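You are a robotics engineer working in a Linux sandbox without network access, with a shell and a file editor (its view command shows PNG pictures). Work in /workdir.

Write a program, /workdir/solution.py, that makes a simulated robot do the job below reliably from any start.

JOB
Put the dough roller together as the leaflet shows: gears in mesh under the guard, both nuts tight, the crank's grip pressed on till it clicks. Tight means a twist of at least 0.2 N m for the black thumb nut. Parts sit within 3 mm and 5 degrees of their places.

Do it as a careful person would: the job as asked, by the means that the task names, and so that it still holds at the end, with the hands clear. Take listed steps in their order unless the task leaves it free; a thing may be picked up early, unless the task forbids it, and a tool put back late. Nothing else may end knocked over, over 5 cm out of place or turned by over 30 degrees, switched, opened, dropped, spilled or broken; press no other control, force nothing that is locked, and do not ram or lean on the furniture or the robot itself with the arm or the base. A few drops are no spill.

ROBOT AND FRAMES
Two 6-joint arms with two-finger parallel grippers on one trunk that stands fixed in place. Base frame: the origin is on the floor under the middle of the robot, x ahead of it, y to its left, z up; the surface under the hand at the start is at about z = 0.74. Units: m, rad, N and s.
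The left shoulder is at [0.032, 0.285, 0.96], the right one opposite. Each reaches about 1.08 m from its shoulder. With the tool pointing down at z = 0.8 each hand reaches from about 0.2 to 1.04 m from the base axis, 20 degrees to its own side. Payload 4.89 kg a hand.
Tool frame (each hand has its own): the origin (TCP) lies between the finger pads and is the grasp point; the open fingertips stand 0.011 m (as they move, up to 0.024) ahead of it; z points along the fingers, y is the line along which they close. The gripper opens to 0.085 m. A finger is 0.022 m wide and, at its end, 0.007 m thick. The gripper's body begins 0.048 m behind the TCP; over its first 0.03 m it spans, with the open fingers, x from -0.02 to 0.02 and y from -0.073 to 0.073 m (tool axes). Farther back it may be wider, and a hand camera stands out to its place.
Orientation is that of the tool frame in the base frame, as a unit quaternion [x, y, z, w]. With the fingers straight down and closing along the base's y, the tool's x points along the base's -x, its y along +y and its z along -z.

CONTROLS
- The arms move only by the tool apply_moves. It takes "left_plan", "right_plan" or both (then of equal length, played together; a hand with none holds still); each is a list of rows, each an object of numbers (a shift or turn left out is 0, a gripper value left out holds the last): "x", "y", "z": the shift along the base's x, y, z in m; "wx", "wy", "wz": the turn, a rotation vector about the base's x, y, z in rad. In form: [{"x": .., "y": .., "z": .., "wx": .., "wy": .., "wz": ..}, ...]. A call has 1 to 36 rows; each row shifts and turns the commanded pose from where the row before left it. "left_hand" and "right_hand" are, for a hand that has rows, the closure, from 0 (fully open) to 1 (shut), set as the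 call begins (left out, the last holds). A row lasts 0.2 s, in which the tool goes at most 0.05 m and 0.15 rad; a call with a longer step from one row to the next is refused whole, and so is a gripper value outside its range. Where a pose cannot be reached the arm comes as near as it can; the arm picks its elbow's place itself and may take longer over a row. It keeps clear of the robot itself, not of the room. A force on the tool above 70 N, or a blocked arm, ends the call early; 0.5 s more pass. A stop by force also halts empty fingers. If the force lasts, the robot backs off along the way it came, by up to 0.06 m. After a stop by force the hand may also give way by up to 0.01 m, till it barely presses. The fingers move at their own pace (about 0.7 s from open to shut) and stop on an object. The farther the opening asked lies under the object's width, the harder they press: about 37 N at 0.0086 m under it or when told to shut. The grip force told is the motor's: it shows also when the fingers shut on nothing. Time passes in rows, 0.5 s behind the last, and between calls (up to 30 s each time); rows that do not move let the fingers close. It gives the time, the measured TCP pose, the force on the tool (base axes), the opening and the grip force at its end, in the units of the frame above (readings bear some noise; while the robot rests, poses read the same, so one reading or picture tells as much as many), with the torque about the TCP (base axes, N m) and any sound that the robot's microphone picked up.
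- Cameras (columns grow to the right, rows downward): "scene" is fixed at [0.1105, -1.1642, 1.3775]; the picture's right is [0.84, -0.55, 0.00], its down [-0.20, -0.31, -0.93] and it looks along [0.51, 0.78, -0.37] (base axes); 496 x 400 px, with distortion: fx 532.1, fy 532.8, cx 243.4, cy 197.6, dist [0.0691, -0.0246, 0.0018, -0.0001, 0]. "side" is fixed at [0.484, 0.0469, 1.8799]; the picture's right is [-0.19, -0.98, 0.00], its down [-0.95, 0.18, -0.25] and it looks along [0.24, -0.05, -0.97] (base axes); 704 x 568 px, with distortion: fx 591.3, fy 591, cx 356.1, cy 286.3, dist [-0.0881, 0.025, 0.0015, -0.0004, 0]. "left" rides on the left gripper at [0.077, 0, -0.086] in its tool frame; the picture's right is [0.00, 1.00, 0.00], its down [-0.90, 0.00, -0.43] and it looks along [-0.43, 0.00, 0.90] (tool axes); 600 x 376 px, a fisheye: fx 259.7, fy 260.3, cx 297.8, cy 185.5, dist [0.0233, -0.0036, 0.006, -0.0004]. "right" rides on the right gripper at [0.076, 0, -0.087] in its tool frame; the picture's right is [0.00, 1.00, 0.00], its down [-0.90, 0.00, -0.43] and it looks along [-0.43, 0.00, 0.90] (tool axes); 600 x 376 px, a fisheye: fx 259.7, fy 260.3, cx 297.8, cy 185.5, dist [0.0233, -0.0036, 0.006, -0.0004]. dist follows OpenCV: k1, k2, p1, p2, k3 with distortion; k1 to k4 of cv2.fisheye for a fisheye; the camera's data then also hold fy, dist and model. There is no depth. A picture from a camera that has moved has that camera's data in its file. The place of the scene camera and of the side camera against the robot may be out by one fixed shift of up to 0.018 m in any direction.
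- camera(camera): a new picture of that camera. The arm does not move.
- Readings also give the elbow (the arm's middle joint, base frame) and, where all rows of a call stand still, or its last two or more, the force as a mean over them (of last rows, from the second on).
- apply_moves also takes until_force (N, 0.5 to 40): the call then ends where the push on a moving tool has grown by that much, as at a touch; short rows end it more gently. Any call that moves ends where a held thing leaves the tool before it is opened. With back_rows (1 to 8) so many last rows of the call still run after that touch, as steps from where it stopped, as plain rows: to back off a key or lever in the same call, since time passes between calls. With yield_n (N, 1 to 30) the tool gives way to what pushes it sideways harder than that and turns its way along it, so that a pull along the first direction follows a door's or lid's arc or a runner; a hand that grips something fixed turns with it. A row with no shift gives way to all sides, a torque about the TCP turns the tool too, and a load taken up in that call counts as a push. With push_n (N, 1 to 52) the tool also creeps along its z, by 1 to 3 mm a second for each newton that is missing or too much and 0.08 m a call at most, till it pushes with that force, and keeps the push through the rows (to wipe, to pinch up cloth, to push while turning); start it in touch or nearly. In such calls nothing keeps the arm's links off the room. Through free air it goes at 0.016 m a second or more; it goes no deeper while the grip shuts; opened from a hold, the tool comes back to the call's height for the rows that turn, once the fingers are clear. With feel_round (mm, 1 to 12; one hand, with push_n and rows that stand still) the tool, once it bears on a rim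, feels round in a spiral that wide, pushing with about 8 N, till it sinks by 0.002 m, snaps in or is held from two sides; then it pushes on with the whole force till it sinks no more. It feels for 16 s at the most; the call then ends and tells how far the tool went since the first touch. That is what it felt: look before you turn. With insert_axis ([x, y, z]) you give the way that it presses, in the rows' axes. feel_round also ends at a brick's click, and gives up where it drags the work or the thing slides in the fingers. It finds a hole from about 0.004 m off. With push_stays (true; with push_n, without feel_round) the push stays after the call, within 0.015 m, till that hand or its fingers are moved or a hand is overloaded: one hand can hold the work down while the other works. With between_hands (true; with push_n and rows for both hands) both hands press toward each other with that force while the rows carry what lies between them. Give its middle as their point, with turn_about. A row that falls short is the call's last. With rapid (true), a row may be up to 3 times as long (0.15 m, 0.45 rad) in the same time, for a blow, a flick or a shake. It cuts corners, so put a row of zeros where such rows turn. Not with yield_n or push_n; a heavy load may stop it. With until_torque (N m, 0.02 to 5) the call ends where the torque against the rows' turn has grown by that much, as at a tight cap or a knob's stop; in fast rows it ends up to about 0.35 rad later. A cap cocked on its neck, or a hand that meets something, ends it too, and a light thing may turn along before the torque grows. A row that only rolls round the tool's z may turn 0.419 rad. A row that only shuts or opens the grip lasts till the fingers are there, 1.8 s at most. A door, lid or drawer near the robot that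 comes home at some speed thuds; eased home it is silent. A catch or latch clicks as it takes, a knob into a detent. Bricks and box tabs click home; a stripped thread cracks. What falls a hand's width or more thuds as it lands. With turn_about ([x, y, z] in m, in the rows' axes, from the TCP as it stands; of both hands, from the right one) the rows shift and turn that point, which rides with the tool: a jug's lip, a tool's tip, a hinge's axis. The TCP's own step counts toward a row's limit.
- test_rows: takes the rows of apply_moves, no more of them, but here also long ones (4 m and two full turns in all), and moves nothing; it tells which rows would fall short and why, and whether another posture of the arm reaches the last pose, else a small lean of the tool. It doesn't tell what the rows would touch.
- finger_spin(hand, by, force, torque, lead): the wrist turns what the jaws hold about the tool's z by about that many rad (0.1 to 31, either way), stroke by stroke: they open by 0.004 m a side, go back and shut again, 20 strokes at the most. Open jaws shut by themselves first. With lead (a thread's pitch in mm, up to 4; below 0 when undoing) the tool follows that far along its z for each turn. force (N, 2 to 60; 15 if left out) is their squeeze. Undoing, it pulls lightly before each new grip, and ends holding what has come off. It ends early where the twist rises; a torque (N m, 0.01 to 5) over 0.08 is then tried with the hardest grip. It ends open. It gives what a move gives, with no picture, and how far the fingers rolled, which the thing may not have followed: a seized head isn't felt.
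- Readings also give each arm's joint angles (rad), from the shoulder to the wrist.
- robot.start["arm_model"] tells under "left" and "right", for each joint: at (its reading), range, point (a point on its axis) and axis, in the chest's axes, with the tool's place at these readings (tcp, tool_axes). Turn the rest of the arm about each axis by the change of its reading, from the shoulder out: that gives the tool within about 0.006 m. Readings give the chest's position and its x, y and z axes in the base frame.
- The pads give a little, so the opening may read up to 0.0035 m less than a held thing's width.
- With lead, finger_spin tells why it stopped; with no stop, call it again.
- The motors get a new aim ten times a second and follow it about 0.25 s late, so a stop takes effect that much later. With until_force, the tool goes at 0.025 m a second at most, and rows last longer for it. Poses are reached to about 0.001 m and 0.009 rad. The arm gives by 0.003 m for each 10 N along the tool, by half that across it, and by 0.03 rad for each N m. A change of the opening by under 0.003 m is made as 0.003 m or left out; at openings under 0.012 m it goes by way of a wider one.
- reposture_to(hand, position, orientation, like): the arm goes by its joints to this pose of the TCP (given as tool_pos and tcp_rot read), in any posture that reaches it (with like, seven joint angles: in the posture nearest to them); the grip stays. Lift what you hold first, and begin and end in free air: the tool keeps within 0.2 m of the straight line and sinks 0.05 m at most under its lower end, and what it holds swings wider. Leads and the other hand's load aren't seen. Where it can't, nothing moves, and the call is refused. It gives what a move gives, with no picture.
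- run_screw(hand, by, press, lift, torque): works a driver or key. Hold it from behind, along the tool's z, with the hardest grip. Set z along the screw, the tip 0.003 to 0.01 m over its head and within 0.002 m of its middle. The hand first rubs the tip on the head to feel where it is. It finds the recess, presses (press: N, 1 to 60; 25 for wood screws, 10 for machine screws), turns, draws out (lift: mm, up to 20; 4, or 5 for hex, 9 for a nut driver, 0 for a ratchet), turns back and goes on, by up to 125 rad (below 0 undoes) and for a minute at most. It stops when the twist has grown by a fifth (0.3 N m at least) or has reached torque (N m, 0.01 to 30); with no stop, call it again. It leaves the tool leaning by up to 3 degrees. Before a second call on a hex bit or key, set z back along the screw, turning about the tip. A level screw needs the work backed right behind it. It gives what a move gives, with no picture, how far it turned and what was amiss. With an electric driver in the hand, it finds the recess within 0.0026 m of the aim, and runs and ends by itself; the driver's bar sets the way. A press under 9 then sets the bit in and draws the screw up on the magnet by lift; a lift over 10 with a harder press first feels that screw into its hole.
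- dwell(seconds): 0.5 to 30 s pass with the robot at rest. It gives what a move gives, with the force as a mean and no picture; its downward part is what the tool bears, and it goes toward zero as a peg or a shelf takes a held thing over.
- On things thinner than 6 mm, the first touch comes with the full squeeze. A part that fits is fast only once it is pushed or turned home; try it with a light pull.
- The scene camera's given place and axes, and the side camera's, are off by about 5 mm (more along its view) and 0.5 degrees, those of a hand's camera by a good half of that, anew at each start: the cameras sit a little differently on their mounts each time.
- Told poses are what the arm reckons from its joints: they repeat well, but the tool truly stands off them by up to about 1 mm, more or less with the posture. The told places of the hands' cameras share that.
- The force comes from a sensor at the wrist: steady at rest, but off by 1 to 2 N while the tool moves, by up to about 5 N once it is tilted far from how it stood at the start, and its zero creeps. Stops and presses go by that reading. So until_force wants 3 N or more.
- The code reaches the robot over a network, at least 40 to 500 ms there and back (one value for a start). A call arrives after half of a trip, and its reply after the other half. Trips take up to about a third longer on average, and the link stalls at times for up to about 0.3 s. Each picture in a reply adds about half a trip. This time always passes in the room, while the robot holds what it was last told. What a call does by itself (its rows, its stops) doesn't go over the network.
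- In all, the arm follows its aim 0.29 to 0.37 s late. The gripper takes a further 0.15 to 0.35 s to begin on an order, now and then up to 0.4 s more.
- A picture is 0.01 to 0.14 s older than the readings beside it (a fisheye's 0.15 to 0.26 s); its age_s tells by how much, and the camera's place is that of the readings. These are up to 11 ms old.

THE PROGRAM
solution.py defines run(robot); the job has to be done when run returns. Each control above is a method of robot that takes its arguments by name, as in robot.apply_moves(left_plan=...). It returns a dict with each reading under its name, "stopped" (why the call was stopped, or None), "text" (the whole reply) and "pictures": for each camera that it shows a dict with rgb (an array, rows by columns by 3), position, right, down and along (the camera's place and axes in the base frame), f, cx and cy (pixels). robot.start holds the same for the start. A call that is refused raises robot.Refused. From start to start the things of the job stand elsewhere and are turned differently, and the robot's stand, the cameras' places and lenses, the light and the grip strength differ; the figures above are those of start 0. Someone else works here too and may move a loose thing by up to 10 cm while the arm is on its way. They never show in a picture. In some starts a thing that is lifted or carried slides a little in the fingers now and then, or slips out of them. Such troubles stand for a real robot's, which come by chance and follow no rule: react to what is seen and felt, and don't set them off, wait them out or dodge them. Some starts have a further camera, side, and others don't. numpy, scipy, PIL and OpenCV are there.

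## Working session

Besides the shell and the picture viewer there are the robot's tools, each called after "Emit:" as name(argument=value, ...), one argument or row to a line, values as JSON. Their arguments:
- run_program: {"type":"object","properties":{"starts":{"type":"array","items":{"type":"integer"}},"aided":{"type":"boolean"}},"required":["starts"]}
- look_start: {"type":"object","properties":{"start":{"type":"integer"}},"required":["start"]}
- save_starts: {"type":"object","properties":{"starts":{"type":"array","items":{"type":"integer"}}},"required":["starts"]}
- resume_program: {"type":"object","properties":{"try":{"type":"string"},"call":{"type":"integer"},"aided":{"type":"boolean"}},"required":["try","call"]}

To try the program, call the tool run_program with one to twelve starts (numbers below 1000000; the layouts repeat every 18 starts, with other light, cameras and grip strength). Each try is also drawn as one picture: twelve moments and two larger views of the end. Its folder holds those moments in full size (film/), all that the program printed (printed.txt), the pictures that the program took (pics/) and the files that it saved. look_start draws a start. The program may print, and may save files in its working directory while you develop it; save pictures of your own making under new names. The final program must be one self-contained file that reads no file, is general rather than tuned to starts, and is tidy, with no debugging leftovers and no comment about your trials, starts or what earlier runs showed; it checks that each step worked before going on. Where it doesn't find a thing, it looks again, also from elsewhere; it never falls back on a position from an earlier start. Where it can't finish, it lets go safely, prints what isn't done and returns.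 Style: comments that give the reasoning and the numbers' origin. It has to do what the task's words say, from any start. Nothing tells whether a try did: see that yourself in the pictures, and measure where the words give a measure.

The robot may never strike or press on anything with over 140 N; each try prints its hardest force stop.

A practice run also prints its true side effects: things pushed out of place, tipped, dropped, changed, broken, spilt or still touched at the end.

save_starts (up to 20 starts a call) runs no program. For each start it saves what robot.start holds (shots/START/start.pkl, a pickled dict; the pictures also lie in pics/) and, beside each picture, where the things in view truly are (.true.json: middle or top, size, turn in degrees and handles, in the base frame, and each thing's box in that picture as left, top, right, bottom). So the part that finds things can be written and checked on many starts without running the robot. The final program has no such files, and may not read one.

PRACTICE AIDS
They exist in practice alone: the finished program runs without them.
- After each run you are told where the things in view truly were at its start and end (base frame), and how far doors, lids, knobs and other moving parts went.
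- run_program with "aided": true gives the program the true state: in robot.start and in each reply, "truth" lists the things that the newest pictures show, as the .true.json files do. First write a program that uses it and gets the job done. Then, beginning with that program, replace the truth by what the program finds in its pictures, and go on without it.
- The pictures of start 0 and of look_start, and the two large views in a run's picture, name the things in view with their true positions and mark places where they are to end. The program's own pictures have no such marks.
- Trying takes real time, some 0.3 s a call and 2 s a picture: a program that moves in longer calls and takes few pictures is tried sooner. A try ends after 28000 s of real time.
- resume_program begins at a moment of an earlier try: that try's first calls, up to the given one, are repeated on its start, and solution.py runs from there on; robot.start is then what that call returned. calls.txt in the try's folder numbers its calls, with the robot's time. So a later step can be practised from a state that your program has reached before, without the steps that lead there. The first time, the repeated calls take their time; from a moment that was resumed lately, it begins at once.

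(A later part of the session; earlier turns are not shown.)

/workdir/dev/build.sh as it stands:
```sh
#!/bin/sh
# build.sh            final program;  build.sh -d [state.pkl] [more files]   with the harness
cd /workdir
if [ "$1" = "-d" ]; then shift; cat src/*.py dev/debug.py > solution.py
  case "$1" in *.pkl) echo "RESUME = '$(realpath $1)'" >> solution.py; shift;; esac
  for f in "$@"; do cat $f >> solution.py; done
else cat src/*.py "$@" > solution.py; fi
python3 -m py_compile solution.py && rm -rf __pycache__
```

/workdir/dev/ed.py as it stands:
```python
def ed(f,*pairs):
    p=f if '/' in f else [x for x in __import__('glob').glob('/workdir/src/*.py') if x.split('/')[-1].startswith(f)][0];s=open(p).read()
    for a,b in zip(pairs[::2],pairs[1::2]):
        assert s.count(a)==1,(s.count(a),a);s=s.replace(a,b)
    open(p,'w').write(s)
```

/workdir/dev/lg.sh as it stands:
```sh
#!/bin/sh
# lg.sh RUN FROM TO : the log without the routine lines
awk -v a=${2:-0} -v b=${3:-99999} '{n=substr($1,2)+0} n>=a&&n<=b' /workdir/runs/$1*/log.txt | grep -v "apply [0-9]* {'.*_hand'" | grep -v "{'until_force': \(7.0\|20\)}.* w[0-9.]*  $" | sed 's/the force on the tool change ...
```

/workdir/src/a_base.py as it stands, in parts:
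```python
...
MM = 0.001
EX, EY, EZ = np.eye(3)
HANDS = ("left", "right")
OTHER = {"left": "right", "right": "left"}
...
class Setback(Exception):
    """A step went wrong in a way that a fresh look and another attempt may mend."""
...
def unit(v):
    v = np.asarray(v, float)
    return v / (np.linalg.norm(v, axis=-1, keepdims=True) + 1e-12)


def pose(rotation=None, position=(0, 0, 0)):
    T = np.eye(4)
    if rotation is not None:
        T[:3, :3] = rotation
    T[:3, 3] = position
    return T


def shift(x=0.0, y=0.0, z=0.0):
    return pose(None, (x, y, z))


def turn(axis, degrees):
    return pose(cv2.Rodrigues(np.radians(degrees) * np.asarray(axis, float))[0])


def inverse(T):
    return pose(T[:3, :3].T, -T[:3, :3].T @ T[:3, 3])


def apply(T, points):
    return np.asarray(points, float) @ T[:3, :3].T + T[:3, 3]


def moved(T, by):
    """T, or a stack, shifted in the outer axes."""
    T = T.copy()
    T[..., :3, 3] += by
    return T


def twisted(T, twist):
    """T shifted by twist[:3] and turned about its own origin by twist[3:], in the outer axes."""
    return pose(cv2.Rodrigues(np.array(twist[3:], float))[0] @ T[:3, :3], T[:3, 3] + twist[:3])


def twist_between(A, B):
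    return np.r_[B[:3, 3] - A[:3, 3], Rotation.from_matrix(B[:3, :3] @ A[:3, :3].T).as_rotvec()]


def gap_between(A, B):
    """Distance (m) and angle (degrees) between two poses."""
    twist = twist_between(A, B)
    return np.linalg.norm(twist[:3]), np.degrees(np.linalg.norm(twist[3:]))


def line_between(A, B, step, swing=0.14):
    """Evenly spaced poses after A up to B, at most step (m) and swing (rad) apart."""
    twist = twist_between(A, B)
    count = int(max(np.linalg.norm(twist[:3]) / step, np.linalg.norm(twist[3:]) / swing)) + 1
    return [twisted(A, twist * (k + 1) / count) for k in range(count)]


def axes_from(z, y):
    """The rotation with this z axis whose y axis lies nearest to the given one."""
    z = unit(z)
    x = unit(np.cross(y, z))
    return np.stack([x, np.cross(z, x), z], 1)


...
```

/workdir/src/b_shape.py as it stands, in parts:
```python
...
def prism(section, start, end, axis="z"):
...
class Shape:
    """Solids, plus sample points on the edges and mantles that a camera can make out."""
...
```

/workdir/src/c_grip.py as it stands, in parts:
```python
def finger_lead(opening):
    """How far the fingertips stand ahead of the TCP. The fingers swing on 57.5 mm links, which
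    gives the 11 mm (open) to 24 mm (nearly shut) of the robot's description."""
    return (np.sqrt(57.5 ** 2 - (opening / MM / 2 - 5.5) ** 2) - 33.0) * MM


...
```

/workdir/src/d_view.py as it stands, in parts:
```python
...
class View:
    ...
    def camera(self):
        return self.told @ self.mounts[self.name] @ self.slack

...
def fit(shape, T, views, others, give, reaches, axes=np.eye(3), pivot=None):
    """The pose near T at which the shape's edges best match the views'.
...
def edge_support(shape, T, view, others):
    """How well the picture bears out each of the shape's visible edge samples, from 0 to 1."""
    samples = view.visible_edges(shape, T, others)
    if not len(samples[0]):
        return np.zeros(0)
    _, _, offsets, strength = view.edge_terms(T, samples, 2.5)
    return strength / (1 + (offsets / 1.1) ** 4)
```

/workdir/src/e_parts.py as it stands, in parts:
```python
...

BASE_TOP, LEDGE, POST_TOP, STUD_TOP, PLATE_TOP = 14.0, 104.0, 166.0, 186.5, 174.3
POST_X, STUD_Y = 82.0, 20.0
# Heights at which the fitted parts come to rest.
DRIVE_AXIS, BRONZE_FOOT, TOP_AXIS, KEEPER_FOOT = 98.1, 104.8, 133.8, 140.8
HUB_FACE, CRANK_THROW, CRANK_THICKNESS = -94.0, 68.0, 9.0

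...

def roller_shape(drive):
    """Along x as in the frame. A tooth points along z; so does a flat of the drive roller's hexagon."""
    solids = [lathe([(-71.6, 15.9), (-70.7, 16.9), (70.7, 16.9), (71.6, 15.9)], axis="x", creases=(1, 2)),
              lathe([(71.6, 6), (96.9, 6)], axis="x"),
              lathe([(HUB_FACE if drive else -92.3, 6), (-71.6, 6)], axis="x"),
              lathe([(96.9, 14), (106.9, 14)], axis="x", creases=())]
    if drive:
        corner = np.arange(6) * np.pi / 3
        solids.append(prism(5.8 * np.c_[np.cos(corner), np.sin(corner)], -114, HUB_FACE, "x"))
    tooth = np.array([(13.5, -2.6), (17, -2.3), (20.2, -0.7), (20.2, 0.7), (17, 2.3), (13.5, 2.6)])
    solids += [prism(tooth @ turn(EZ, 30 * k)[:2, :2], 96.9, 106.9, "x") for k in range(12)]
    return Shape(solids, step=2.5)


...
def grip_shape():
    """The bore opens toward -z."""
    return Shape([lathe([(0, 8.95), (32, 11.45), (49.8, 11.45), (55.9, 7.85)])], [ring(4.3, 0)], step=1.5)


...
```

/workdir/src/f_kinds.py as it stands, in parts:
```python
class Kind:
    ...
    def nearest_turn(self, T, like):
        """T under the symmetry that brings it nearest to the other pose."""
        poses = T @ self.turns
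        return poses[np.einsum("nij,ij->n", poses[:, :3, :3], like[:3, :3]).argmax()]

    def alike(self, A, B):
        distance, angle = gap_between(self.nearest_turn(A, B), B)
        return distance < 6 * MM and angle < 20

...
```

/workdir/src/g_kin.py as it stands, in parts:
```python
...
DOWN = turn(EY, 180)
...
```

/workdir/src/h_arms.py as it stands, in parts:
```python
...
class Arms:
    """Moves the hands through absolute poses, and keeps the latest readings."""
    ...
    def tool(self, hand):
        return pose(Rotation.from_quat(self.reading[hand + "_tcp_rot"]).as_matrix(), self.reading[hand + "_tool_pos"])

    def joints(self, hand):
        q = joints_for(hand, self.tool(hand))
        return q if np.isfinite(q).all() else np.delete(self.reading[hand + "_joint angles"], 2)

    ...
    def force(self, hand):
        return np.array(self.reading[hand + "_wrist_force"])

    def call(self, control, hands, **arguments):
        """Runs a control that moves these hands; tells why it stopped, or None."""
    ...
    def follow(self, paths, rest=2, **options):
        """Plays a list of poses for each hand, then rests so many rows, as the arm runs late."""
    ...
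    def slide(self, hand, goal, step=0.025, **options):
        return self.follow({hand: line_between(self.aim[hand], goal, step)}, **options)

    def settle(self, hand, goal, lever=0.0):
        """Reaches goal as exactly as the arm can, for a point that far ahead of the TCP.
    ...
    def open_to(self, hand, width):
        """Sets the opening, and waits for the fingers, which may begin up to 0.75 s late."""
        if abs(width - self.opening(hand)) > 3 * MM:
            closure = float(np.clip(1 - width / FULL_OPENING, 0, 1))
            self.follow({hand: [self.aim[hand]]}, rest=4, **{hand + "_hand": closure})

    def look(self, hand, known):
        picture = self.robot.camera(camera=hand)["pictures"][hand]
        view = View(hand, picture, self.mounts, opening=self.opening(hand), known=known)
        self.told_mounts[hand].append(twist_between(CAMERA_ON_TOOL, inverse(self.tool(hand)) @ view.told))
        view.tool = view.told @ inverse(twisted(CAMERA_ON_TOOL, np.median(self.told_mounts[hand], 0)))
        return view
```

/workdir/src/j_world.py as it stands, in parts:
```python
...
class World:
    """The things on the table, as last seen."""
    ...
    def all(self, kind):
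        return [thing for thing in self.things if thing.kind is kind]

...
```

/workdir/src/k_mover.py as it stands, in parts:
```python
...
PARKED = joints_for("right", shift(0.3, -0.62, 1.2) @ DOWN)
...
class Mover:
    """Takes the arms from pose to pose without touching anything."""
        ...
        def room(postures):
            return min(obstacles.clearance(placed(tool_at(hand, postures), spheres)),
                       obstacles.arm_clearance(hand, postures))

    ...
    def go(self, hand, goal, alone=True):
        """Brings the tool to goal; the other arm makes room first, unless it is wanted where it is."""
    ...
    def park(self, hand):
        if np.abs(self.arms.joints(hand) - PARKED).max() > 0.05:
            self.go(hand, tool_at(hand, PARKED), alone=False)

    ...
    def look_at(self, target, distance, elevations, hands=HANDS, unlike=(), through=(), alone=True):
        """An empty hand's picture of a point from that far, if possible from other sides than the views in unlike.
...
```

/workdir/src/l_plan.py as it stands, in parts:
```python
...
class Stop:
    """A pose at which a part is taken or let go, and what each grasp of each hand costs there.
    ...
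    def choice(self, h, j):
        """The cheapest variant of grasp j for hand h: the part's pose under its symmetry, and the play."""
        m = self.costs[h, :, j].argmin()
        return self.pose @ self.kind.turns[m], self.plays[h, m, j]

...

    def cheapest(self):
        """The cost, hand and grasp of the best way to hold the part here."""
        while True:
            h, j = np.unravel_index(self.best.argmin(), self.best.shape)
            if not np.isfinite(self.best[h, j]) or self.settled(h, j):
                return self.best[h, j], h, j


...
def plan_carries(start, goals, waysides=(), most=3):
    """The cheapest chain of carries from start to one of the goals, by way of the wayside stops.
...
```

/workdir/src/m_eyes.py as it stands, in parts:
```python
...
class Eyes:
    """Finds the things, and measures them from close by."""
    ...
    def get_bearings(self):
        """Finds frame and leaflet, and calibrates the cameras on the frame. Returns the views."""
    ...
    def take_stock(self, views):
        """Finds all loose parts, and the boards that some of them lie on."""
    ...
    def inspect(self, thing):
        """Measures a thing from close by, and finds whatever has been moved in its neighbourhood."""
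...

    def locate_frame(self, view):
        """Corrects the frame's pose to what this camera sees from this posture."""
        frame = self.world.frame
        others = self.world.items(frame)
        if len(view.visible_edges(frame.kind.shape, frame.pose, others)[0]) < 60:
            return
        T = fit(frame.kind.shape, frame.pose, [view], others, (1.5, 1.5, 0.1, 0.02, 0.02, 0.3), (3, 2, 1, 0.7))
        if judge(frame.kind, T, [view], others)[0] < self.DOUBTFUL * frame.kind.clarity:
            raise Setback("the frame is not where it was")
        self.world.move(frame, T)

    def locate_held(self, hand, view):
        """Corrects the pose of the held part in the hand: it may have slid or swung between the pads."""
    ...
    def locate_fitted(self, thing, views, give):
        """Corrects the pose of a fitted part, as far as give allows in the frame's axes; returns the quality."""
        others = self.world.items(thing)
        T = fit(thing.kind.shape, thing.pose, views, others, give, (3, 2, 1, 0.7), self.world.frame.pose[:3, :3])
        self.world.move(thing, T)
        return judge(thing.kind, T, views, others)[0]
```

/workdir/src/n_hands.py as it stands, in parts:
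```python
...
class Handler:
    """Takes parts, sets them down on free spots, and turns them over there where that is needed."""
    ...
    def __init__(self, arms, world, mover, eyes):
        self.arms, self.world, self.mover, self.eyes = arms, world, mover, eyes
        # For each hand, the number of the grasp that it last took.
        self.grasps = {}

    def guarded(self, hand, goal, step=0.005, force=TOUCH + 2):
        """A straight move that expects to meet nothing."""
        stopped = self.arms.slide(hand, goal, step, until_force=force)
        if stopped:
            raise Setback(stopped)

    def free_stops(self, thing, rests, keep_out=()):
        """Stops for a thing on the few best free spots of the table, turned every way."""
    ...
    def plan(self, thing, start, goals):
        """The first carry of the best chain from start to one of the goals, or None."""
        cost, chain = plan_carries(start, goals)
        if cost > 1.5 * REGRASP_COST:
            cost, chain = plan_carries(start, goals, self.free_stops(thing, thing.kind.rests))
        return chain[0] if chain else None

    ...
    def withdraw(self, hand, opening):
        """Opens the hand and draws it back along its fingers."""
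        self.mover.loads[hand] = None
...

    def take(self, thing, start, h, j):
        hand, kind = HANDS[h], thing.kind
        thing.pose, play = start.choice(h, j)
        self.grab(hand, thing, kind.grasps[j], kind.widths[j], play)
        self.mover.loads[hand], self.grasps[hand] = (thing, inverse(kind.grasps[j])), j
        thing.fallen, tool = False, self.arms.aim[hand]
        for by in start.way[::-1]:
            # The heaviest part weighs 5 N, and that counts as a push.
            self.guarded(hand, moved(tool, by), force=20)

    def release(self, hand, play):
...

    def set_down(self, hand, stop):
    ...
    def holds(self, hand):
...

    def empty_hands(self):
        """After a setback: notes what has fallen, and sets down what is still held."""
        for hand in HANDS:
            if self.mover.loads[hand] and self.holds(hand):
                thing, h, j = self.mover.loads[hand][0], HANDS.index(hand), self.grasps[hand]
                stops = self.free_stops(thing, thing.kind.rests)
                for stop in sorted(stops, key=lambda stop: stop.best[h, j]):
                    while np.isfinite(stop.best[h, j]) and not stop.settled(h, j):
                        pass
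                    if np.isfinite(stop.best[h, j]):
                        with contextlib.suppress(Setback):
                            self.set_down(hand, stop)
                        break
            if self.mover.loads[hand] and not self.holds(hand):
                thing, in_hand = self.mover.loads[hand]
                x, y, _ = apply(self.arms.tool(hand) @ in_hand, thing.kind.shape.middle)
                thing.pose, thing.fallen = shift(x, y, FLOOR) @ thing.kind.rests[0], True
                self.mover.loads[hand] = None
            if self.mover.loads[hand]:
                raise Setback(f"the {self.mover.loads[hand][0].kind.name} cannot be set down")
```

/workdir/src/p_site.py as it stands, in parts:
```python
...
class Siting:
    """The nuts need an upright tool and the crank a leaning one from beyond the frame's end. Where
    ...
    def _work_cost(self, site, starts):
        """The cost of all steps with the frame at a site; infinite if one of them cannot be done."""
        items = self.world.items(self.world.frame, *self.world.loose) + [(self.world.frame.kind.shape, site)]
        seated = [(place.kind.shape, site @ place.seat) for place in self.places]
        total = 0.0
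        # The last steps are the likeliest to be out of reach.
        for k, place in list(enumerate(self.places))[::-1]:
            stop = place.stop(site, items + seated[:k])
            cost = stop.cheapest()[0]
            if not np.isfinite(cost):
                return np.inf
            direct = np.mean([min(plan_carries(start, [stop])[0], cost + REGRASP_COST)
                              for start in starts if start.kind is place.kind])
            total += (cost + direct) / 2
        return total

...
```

```bash
cd /workdir && cat > src/o_places.py <<'EOF'


# ---------------------------------------------------------------------------------------------
# The leaflet's steps
# ---------------------------------------------------------------------------------------------

def at(x, y, z):
    return shift(x * MM, y * MM, z * MM)


def offset(x=0.0, y=0.0, z=0.0, roll=0.0):
    """A twist in the frame's axes from a shift (mm) and a roll (degrees) about the rollers' direction."""
    return np.array([x * MM, y * MM, z * MM, np.radians(roll), 0, 0])


# What to try where a part is blocked. The chamfers catch about 1 mm, and the socket about 3 degrees.
BESIDE = [offset(0.9 * x, 0.9 * y) for x, y in ((1, 0), (-1, 0), (0, 1), (0, -1), (2, 0), (-2, 0), (0, 2), (0, -2))]
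BESIDE_END_ON = [offset(0, twist[1] / MM, twist[0] / MM) for twist in BESIDE]
ROLLED = [offset(roll=3.5 * k * s) for k in range(1, 9) for s in (1, -1)]


class Place:
    """Where a part goes and how it gets there, in the frame's axes."""

    def __init__(self, name, kind, seat, way, watch=(0, 0, 0), tries=BESIDE, rest=0):
        """way holds the shifts (mm) from the seat at which the part is lined up by sight; the last is
        some 4 mm short of its first touch. watch is the side from which the camera sees the fit best.
        rest is how much of the way (mm) may be left when a light push no longer moves the part."""
        self.name, self.kind, self.seat, self.watch = name, kind, seat, np.array(watch)
        self.way, self.tries, self.rest = np.array(way) * MM, [offset(), offset(), *tries], rest * MM
        self.out = unit(self.way[-1])
        self.thing = None

    @property
    def filled(self):
        return self.thing is not None and self.thing.seat is not None

    def liking(self, frame, tools):
        return 0.5 * (1 - tools[..., :3, 0] @ frame[:3, :3] @ self.watch)

    def stop(self, frame, items):
        return Stop(self.kind, frame @ self.seat, items, self.way @ frame[:3, :3].T,
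                    functools.partial(self.liking, frame))


class NutPlace(Place):
    def liking(self, frame, tools):
        """The wrist spins a nut about the tool's own axis, so that has to be the stud's."""
        return np.where(tools[..., 2, 2] < -0.999, 0.0, np.inf)


# The crank hangs straight down with its socket toward the frame; the grip's bore faces the crank.
DRIVE_SEAT = at(0, 0, DRIVE_AXIS)
CRANK_ON_DRIVE = at(HUB_FACE, 0, 0) @ pose(axes_from(-EX, -EY))
GRIP_ON_CRANK = at(CRANK_THROW, 0, CRANK_THICKNESS)
# Half of the 30 degrees from tooth to tooth: a gap of the top gear faces a tooth of the lower one.
HALF_PITCH = 15


def leaflet_places(kinds):
    """The leaflet's steps 2 to 11 in their order. The ways follow from the measured sizes."""
    def above(*heights):
        return [(0, 0, height) for height in heights]

    ends = ((1, "at the gears' end"), (-1, "at the crank's end"))
    return [
        Place("drive roller", kinds.drive, DRIVE_SEAT, above(115, 17), watch=EX),
        *(Place(f"bronze block {end}", kinds.bronze, at(s * POST_X, 0, BRONZE_FOOT), above(95, 65.5))
          for s, end in ends),
        Place("top roller", kinds.top, at(0, 0, TOP_AXIS) @ turn(EX, HALF_PITCH), above(80, 28), watch=EX,
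              tries=ROLLED[4:6] + BESIDE),
        *(Place(f"keeper {end}", kinds.keeper, at(s * POST_X, 0, KEEPER_FOOT), above(60, 29.5)) for s, end in ends),
        # The guard comes in sideways over its socket, round the gears.
        Place("guard", kinds.guard, at(107.5, 0, BASE_TOP), [(40, 0, 26), (0, 0, 19)], watch=EX),
        # Straight over its place, the plate would hide the whole frame from the camera.
        Place("top plate", kinds.plate, at(0, 0, PLATE_FOOT), [(0, 60, 50), (0, 0, 24)]),
        # A nut that has found its stud sinks 3 mm over it before the thread begins.
        *(NutPlace(f"thumb nut {end}", kinds.nut, at(s * POST_X, -s * STUD_Y, NUT_FOOT), above(42, 16), rest=8)
          for s, end in ends),
        *(Place("dough table", kinds.table, at(0, s * 60, BASE_TOP), [(0, s * 25, 40), (0, 0, 19)], watch=s * EY)
          for s in (1, -1)),
        Place("crank", kinds.crank, DRIVE_SEAT @ CRANK_ON_DRIVE, [(-50, 0, 0), (-24, 0, 0)],
              tries=ROLLED[:4] + BESIDE_END_ON[:4] + ROLLED[4:]),
        Place("crank's grip", kinds.grip, DRIVE_SEAT @ CRANK_ON_DRIVE @ GRIP_ON_CRANK, [(-55, 0, 0), (-35, 0, 0)],
              tries=BESIDE_END_ON, rest=15),
    ]


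class Touch:
    """Poses from which the shut fingertips can push on something, in the form of a kind's grasps."""

    # They stand this far (mm) short of the touch.
    SHORT = 5

    def __init__(self, tips):
        self.grasps, self.turns = np.array(tips) @ shift(z=-finger_lead(0)), np.eye(4)[None]
        self.widths = self.grasp_costs = np.zeros(len(tips))


# On the grip's end, with the fingers' leading edge (11 mm from their middle) just under its axis.
PUSH = Touch([turn(EX, side) @ at(-Touch.SHORT, 0, -3) @ turn(EY, -lean) @ at(-11, 0, 0) @ DOWN @ turn(EZ, roll)
              for side in range(-45, 46, 15) for lean in range(0, 61, 10) for roll in (0, 180)])
# On the top plate, between the nuts.
HOLD = Touch([at(x, 0, NUT_FOOT + Touch.SHORT + lean / 5) @ turn(EZ, side) @ turn(EY, lean) @ DOWN @ turn(EZ, roll)
              for x in (-30, 10, 50) for lean in (0, 12, 24) for side in range(0, 360, 60 if lean else 360)
              for roll in range(0, 360, 45)])


def pressing_poses(frame, grip, items):
    """How one hand can push on the grip's end while the other holds the assembly down.
    Returns the cost, the pushing hand and each hand's tool pose."""
    end = pose(frame[:3, :3], apply(grip, GRIP_LENGTH * MM * EZ))
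    options = [(np.inf, None, None)]
    for hand in HANDS:
        push = Stop(PUSH, end, items, [-0.012 * frame[:3, 0]], partners={hand: PARKED})
        for _ in range(3):
            push_cost, h, j = push.cheapest()
            if np.isfinite(push_cost):
                hold = Stop(HOLD, frame, items, (), partners={OTHER[hand]: push.joints(h, j)})
                hold_cost, _, k = hold.cheapest()
                options.append((push_cost + hold_cost, hand,
                                {hand: end @ PUSH.grasps[j], OTHER[hand]: frame @ HOLD.grasps[k]}))
                # The next round tries a clearly different lean, which may leave the other arm more room.
                push.rule_out(PUSH.grasps[:, :3, 2] @ PUSH.grasps[j, :3, 2] > np.cos(np.radians(22)))
    return min(options, key=lambda option: option[0])
EOF
cat > src/q_job.py <<'EOF'


# ---------------------------------------------------------------------------------------------
# The job
# ---------------------------------------------------------------------------------------------

class Job:
    ATTEMPTS = 2
    # The push (N) at which a loose fit counts as blocked or as seated. Parts slide in the fingers at 19 N.
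    SEATING_FORCE = 8.0
    # Half as much again as the job asks for, as the wrist's reading errs by some hundredths (N m).
    NUT_TORQUE = 0.3
    # Push fits take up to 45 N.
    PRESSING_FORCE, HOLDING_FORCE = 52.0, 30.0

    def __init__(self, robot):
        self.arms, self.world = Arms(robot), World()
        self.kinds, self.mover = self.world.kinds, Mover(self.arms, self.world)
        self.eyes = Eyes(self.arms, self.world, self.mover)
        self.handler = Handler(self.arms, self.world, self.mover, self.eyes)
        self.places = leaflet_places(self.kinds)
        self.clicked = False

    def place_of(self, kind):
        return next(place for place in self.places if place.kind is kind)

    def persist(self, step, *arguments):
        """Repeats a step after a setback, with empty hands and the frame measured anew."""
        for attempt in range(self.ATTEMPTS):
            try:
                if attempt:
                    self.handler.empty_hands()
                    self.eyes.inspect(self.world.frame)
                return step(*arguments)
            except Setback:
                if attempt == self.ATTEMPTS - 1:
                    raise

    def prepare(self):
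        for hand in HANDS:
            rise = max(0, Eyes.SURVEY_HEIGHT - self.arms.aim[hand][2, 3])
            self.arms.slide(hand, moved(self.arms.aim[hand], rise * EZ), 0.04)
        self.eyes.take_stock(self.eyes.get_bearings())

    def work(self):
        self.prepare()
        self.persist(Siting(self.handler, self.places).arrange)
        for place in self.places:
            if not place.filled:
                self.persist(self.fill, place)
        self.persist(self.press_grip)

    def start_of(self, thing, place):
        """The stop at which a part is taken. One that is stuck on its way in comes out the same way."""
        frame, items = self.world.frame.pose, self.world.items(thing)
        off = apply(inverse(frame), thing.middle) - apply(place.seat, thing.kind.shape.middle)
        if np.linalg.norm(np.cross(off, place.out)) < 0.008 and abs(off @ place.out) < place.way[-1] @ place.out:
            return Stop(thing.kind, thing.pose, items, (place.way - off) @ frame[:3, :3].T)
        return Stop(thing.kind, thing.pose, items)

    def fill(self, place):
        """Brings a part to its place, setting it down and taking it anew on the way if need be."""
        world = self.world
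        if place.kind is self.kinds.crank:
            # The drive roller turns by some degrees as it settles into its seats.
            place.seat = DRIVE_SEAT @ turn(EX, self.eyes.hexagon_roll()) @ CRANK_ON_DRIVE
        if place.thing is None:
            goal = place.stop(world.frame.pose, world.items())
            place.thing = min((thing for thing in world.loose if thing.kind is place.kind),
                              key=lambda thing: plan_carries(self.start_of(thing, place), [goal])[0])
        thing = place.thing
        for _ in range(5):
            self.eyes.inspect(thing)
            start, goal = self.start_of(thing, place), place.stop(world.frame.pose, world.items(thing))
            carry = self.handler.plan(thing, start, [goal])
            if carry is None:
                raise Setback(f"no hand can bring the {thing.kind.name} to its place")
            _, stop, h, j = carry
            self.handler.take(thing, start, h, j)
            if stop is goal:
                return self.fit_in(place, HANDS[h], *goal.choice(h, j))
            self.handler.set_down(HANDS[h], stop)
        raise Setback(f"the {thing.kind.name} does not come to lie as it should")

    def fit_in(self, place, hand, target, play):
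        """Lines the held part up by sight, puts it home, lets go, and looks whether it sits."""
        # The variant of the seat, under the part's symmetry, that the plan chose.
        variant = inverse(self.world.frame.pose @ place.seat) @ target

        def tool_for(off, twist=offset()):
            seat = moved(twisted(place.seat, twist), off)
            return self.world.frame.pose @ seat @ variant @ inverse(self.mover.loads[hand][1])

        self.mover.go(hand, tool_for(place.way[0]))
        try:
            self.line_up(place, hand, lambda: tool_for(place.way[0]))
            self.handler.guarded(hand, tool_for(place.way[1]))
            self.enter(place, hand, tool_for)
        except Setback:
            if self.handler.holds(hand):
                depth = (self.arms.aim[hand] - tool_for(0))[:3, 3] @ self.world.frame.pose[:3, :3] @ place.out
                for off in place.way[::-1]:
                    if off @ place.out > depth:
                        self.arms.slide(hand, tool_for(off), 0.005)
            raise
        if place.kind is self.kinds.nut:
            self.screw(place, hand)
        if place.kind is self.kinds.crank:
            self.hang_crank(place, hand)
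        self.handler.release(hand, play)
        self.check(place, hand)

    def line_up(self, place, hand, wanted):
        """Measures frame and part in one picture, and moves the tool to the pose that wanted() then gives."""
        for _ in range(3):
            view = self.mover.look(hand)
            self.eyes.locate_frame(view)
            self.eyes.locate_held(hand, view)
            if place.kind is self.kinds.grip:
                crank = self.place_of(self.kinds.crank).thing
                self.eyes.locate_fitted(crank, [view], (0.5, 0.3, 0.3, 3, 1, 1))
                place.seat = crank.seat @ GRIP_ON_CRANK
            corners = apply(self.mover.loads[hand][1], place.kind.shape.corners)
            miss = np.abs(apply(wanted(), corners) - apply(view.tool, corners)).max()
            stopped = miss > 0.25 * MM and self.arms.settle(hand, wanted(), corners[:, 2].max())
            if stopped:
                raise Setback(stopped)
            if miss < 2 * MM:
                return

    def enter(self, place, hand, tool_for):
        """Feels the part in from the last point of its way. Where it is blocked, it tries beside."""
        for twist in place.tries:
            self.line_up(place, hand, lambda: tool_for(place.way[-1], twist))
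            self.arms.slide(hand, tool_for(-3 * MM * place.out, twist), 1.5 * MM, until_force=self.SEATING_FORCE)
            if not self.handler.holds(hand):
                raise Setback(f"the {place.kind.name} has slipped")
            # The arm gives under the push, and the stop leaves the tool where it barely presses.
            short = (self.arms.tool(hand) - tool_for(0, twist))[:3, 3] @ self.world.frame.pose[:3, :3] @ place.out
            print(place.name, twist[:4] * 1e3, round(short * 1e3, 1), file=_LOG)
            if short < place.rest + 2.5 * MM:
                return
            self.arms.slide(hand, tool_for(place.way[-1], twist), 0.004)
        raise Setback(f"the {place.kind.name} does not go in")

    def screw(self, place, hand):
        """Runs a nut down its stud, which takes some 13 turns, until it is tight."""
        for _ in range(6):
            stopped = self.arms.call("finger_spin", [hand], hand=hand, by=31, lead=1.0, torque=self.NUT_TORQUE)
            if "rose to the torque" in str(stopped):
                return

    def hang_crank(self, place, hand):
        """Turns the crank, and the rollers with it, until it hangs straight down as in the leaflet."""
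        frame, in_hand = self.world.frame.pose, self.mover.loads[hand][1]
        place.seat = DRIVE_SEAT @ CRANK_ON_DRIVE
        crank = frame @ pose(place.seat[:3, :3], (inverse(frame) @ self.arms.aim[hand] @ in_hand)[:3, 3])
        poses = line_between(self.arms.aim[hand] @ in_hand, crank, 0.002, 0.03)
        self.arms.follow({hand: [T @ inverse(in_hand) for T in poses]})

    def check(self, place, hand):
        """Looks whether the part sits at its place: first from where the hand is, then from elsewhere."""
        thing, views = place.thing, [self.mover.look(hand)]
        thing.seat = inverse(self.world.frame.pose) @ thing.pose
        self.eyes.locate_frame(views[0])
        quality = self.eyes.locate_fitted(thing, views, (1, 1, 2, 3, 1.5, 1.5))
        distance, angle = thing.kind.misfit(thing.seat, place.seat)
        if quality < Eyes.DOUBTFUL * thing.kind.clarity or distance > place.rest + 2.5 * MM or angle > 5:
            thing.seat = None
            raise Setback(f"the {thing.kind.name} does not sit at its place")

    def press_grip(self):
        """The fingers' friction is too weak for the push fit, so their tips push on the grip's end."""
        arms, world, place = self.arms, self.world, self.place_of(self.kinds.grip)
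        _, pusher, tools = pressing_poses(world.frame.pose, place.thing.pose, world.items())
        inward = world.frame.pose[:3, 0]
        self.mover.park(OTHER[pusher])
        arms.open_to(pusher, 0)
        self.mover.go(pusher, moved(tools[pusher], -0.012 * inward) @ shift(z=-Stop.RUN_IN))
        self.handler.guarded(pusher, moved(tools[pusher], -0.012 * inward))
        rest = arms.force(pusher)
        arms.slide(pusher, moved(tools[pusher], 0.02 * inward), 1.5 * MM, until_force=6)
        for _ in range(20):
            arms.slide(pusher, moved(arms.aim[pusher], 1.2 * MM * inward))
            push = (rest - arms.force(pusher)) @ inward
            print(round(push, 1), (arms.tool(pusher) - tools[pusher])[:3, 3] @ world.frame.pose[:3, :3] * 1e3, arms.sounds, file=_LOG)
            if push > self.PRESSING_FORCE:
                break
        arms.slide(pusher, moved(tools[pusher], -0.012 * inward), 0.004)
        self.handler.withdraw(pusher, 0.05)
        self.check(place, pusher)


def run(robot):
    job = Job(robot)
    try:
        job.work()
    except Setback as setback:
        print("Stopped:", setback)
EOF
python3 - <<'EOF'
exec(open('/workdir/dev/ed.py').read())
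ed('e_','BASE_TOP, LEDGE, POST_TOP, STUD_TOP, PLATE_TOP = 14.0, 104.0, 166.0, 186.5, 174.3','BASE_TOP, LEDGE, POST_TOP, STUD_TOP = 14.0, 104.0, 166.0, 186.5',
'DRIVE_AXIS, BRONZE_FOOT, TOP_AXIS, KEEPER_FOOT = 98.1, 104.8, 133.8, 140.8','DRIVE_AXIS, BRONZE_FOOT, TOP_AXIS = 98.1, 104.8, 133.8\nKEEPER_FOOT, PLATE_FOOT, NUT_FOOT = 140.8, 166.7, 174.9',
'CRANK_THICKNESS = -94.0, 68.0, 9.0','CRANK_THICKNESS, GRIP_LENGTH = -94.0, 68.0, 9.0, 55.9',
'(55.9, 7.85)','(GRIP_LENGTH, 7.85)',
'''def roller_shape(drive):''','''def hexagon():
    """The drive roller's end, 10 mm across its flats, up to the chamfer at its tip."""
    corner = np.arange(6) * np.pi / 3
    return prism(5.8 * np.c_[np.cos(corner), np.sin(corner)], -113.5, HUB_FACE, "x")


def roller_shape(drive):''',
'''    if drive:
        corner = np.arange(6) * np.pi / 3
        solids.append(prism(5.8 * np.c_[np.cos(corner), np.sin(corner)], -114, HUB_FACE, "x"))
''','''    solids += [hexagon()] * drive
''')
ed('f_','''    def alike(self, A, B):''','''    def misfit(self, A, B):
        """Distance (m) and angle (degrees) between two poses; a round part's spin does not count."""
        middle = shift(*self.shape.middle)
        distance, angle = gap_between(self.nearest_turn(A, B) @ middle, B @ middle)
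        if len(self.turns) > 4:
            axis = unit(twist_between(*self.turns[:2])[3:])
            angle = np.degrees(np.arccos(min(1, (A[:3, :3] @ axis) @ (B[:3, :3] @ axis))))
        return distance, angle

    def alike(self, A, B):''')
ed('l_','''    def cheapest(self):''','''    def rule_out(self, grasps):
        self.costs[:, :, grasps] = self.best[:, grasps] = np.inf

    def cheapest(self):''')
ed('m_','''    def locate_frame(self, view):''','''    def hexagon_roll(self):
        """How far (degrees) the drive roller is turned from having a flat of its hexagon on top."""
        world, shape, views = self.world, Shape([hexagon()], step=1), []
        drive = world.all(self.kinds.drive)[0]
        for _ in range(3):
            target = apply(world.frame.pose @ DRIVE_SEAT, shape.middle + (-0.008, 0, 0))
            views.append(self.mover.look_at(target, 0.19, (30, 45, 60), unlike=views, through=[drive]))
        others, seat = world.items(drive), world.frame.pose @ DRIVE_SEAT
        # Each view has its own small error of place, so only the turns are pooled.
        rolls, supports = np.arange(-30, 30, 1.5), 0
        for view in views:
            poses = [fit(shape, seat @ turn(EX, roll), [view], others, (1, 1, 1, 0.01, 0.3, 0.3), (1.5, 1, 0.7),
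                         seat[:3, :3]) for roll in rolls]
            supports += np.array([edge_support(shape, T, view, others).mean() for T in poses])
        print(np.round(supports, 2), file=_LOG)
        return rolls[ndimage.gaussian_filter1d(supports, 2, mode="wrap").argmax()]

    def locate_frame(self, view):''')
ed('n_','''        self.grasps = {}''','''        self.grasps = {}
        # For each hand, the stop at which it last took something.
        self.origins = {}''',
'''        self.mover.loads[hand], self.grasps[hand] = (thing, inverse(kind.grasps[j])), j
''','''        # The fingers centre and square the part; along their pads it stays as far off as the arm was.
        x, _, z = (inverse(thing.pose @ kind.grasps[j]) @ self.arms.tool(hand))[:3, 3]
        self.mover.loads[hand] = thing, shift(-x, 0, -z) @ inverse(kind.grasps[j])
        self.grasps[hand], self.origins[hand] = j, start
''',
'''                stops = self.free_stops(thing, thing.kind.rests)
                for stop in sorted(stops, key=lambda stop: stop.best[h, j]):''','''                stops = sorted(self.free_stops(thing, thing.kind.rests), key=lambda stop: stop.best[h, j])
                for stop in [self.origins[hand], *stops]:''')
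ed('p_','''        total = 0.0
''','''        total = pressing_poses(site, seated[-1][1], items + seated)[0]
''','''            if not np.isfinite(cost):
                return np.inf
            direct''','''            if not np.isfinite(total + cost):
                return np.inf
            direct''')
EOF
dev/build.sh -d runs/011_start7/s_409.pkl
```

```text
(no output)
```

Emit:
resume_program(
  try="011_start7",
  call=409,
)

```text
start 7: the program ran to its end; ended at 1498 s after 42 calls; force stops 0; side effects: none; picture: runs/013_start7/film.png
truly, at the start (base frame, m): blue roller frame middle [0.613, 0.129, 0.833], turned 26.0 degrees; long drive roller middle [0.614, 0.44, 0.769], turned 63.0 degrees; short top roller middle [0.685, 0.424, 0.769], turned 65.0 degrees; top plate middle [0.527, -0.185, 0.76], turned -94.0 degrees; red gear guard middle [0.384, -0.102, 0.813], turned 165.0 degrees; bronze bearing block middle [0.39, -0.212, 0.758], turned -89.0 degrees; black keeper block middle [0.643, -0.147, 0.753], turned 171.0 degrees; white dough table middle [0.815, -0.18, 0.798], turned -82.0 degrees; bronze bearing block middle [0.385, 0.117, 0.758], turned -12.0 degrees; black keeper block middle [0.411, 0.055, 0.753], turned -132.0 degrees; white dough table middle [0.701, -0.366, 0.798], turned 24.0 degrees; roller crank middle [0.515, 0.345, 0.76], turned -170.0 degrees; black thumb nut middle [0.369, 0.219, 0.747], turned 170.0 degrees; black thumb nut middle [0.423, 0.266, 0.747], turned 66.0 degrees; walnut crank grip middle [0.393, 0.36, 0.751], turned -50.0 degrees; beech parts board middle [0.524, -0.23, 0.754], turned -94.0 degrees
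truly, at the end (base frame, m): blue roller frame middle [0.613, 0.129, 0.833], turned 26.0 degrees; long drive roller middle [0.596, 0.121, 0.838], turned -64.0 degrees; short top roller middle [0.606, 0.126, 0.874], turned 116.0 degrees; top plate middle [0.598, 0.122, 0.911], turned 26.0 degrees; red gear guard middle [0.694, 0.169, 0.828], turned 26.0 degrees; bronze bearing block middle [0.672, 0.158, 0.863], turned 26.0 degrees; black keeper block middle [0.672, 0.158, 0.894], turned -154.0 degrees; white dough table middle [0.572, 0.176, 0.813], turned -154.0 degrees; bronze bearing block middle [0.525, 0.086, 0.863], turned 26.0 degrees; black keeper block middle [0.525, 0.086, 0.894], turned 26.0 degrees; white dough table middle [0.625, 0.068, 0.813], turned 26.0 degrees; roller crank middle [0.496, 0.07, 0.806], turned 116.0 degrees; black thumb nut middle [0.516, 0.104, 0.922], turned 179.0 degrees; black thumb nut middle [0.681, 0.14, 0.922], turned 31.0 degrees; walnut crank grip middle [0.391, 0.359, 0.751], turned -118.0 degrees; beech parts board middle [0.524, -0.23, 0.754], turned -94.0 degrees
Stopped: no camera can be brought to look there
calls 451 setbacks ['the crank does not sit at its place', 'no camera can be brought to look there']
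```

```bash
cd /workdir && ls runs | tail -5 && wc -l src/*.py && dev/lg.sh 013 2>&1 | tail -80
```

```text
009_start7
010_start7
011_start7
012_start7
013_start7
   103 src/a_base.py
   148 src/b_shape.py
    32 src/c_grip.py
   197 src/d_view.py
   129 src/e_parts.py
   132 src/f_kinds.py
   169 src/g_kin.py
    94 src/h_arms.py
   219 src/i_find.py
   100 src/j_world.py
   164 src/k_mover.py
   115 src/l_plan.py
   221 src/m_eyes.py
   158 src/n_hands.py
   125 src/o_places.py
   171 src/p_site.py
   199 src/q_job.py
  2476 total
[409] STEP <lambda> t=1383.0 cpu1
[409] STEP fill crank t=1383.0 cpu1
[0.87 0.92 0.97 1.01 1.11 1.16 1.23 1.29 1.34 1.41 1.46 1.48 1.49 1.5 1.52 1.53 1.48 1.44 1.4 1.37 1.33 1.28 1.23 1.17 1.08 1.01 0.97 0.93 0.9 0.87 0.83 0.84 0.83 0.83 0.83 0.82 0.84 0.86 0.84
 0.86]
[421] measure crank [419, 421] True q1.11 [-0.59 0.55 -0.13] [ 0. -0.01 -0.48]
[421] grab right crank lean30 w23.9 play9 [2. 0. 9.54]
[426] measure crank [426] True q1.32 [ 0.36 -1.13 -0.01] [0.01 0. 0.2 ]
[433] frame q0.88 [ 0.04 -0.67 0.03] [0. 0. 0.01]
[433] held q0.78 [-1.41 -0.23 -0.34] [ 0.2 -0.04 -0.21]
[436] settle 3 [-0.06 -0.23 0.19] [-0.24 0.4 0.15]
[438] frame q0.90 [-0.55 0.06 0.02] [ 0. 0. -0.04]
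[438] held q0.84 [ 0.01 -0.02 -0.25] [-0.04 -0.12 0.01]
[441] settle 3 [-0.11 -0.14 -0.46] [-0.15 -0.07 -0.05]
[442] . apply 21 {'uf': 8.0} t=1473.2 F[-1.7 -0.9 0.6] M[0.04 0.02 0.14] w23.9 stopped in row 20 (right hand): FORCE
crank [0. 0. 0. 0.] 1.1
[446] frame q0.92 [ 0.23 -0.07 0.03] [ 0. 0. -0.05]
[446] fitted crank q0.38 [-0.78 -1.48 0.28] [ 0.88 -0.85 -2.66] seat [-95.71 -1.25 98.29]
[446] SETBACK the crank does not sit at its place < fill fit_in check >
[451] measure frame [449, 451] True q1.10 [0.53 0.53 0.01] [-0.12 -0.04 -0.14]
[451] STEP fill crank t=1497.6 cpu4
[451] SETBACK no camera can be brought to look there < fill hexagon_roll look_at look_at look_at look_at look_at look_at look_at >
[451] END t=1497.6 cpu6 []
```

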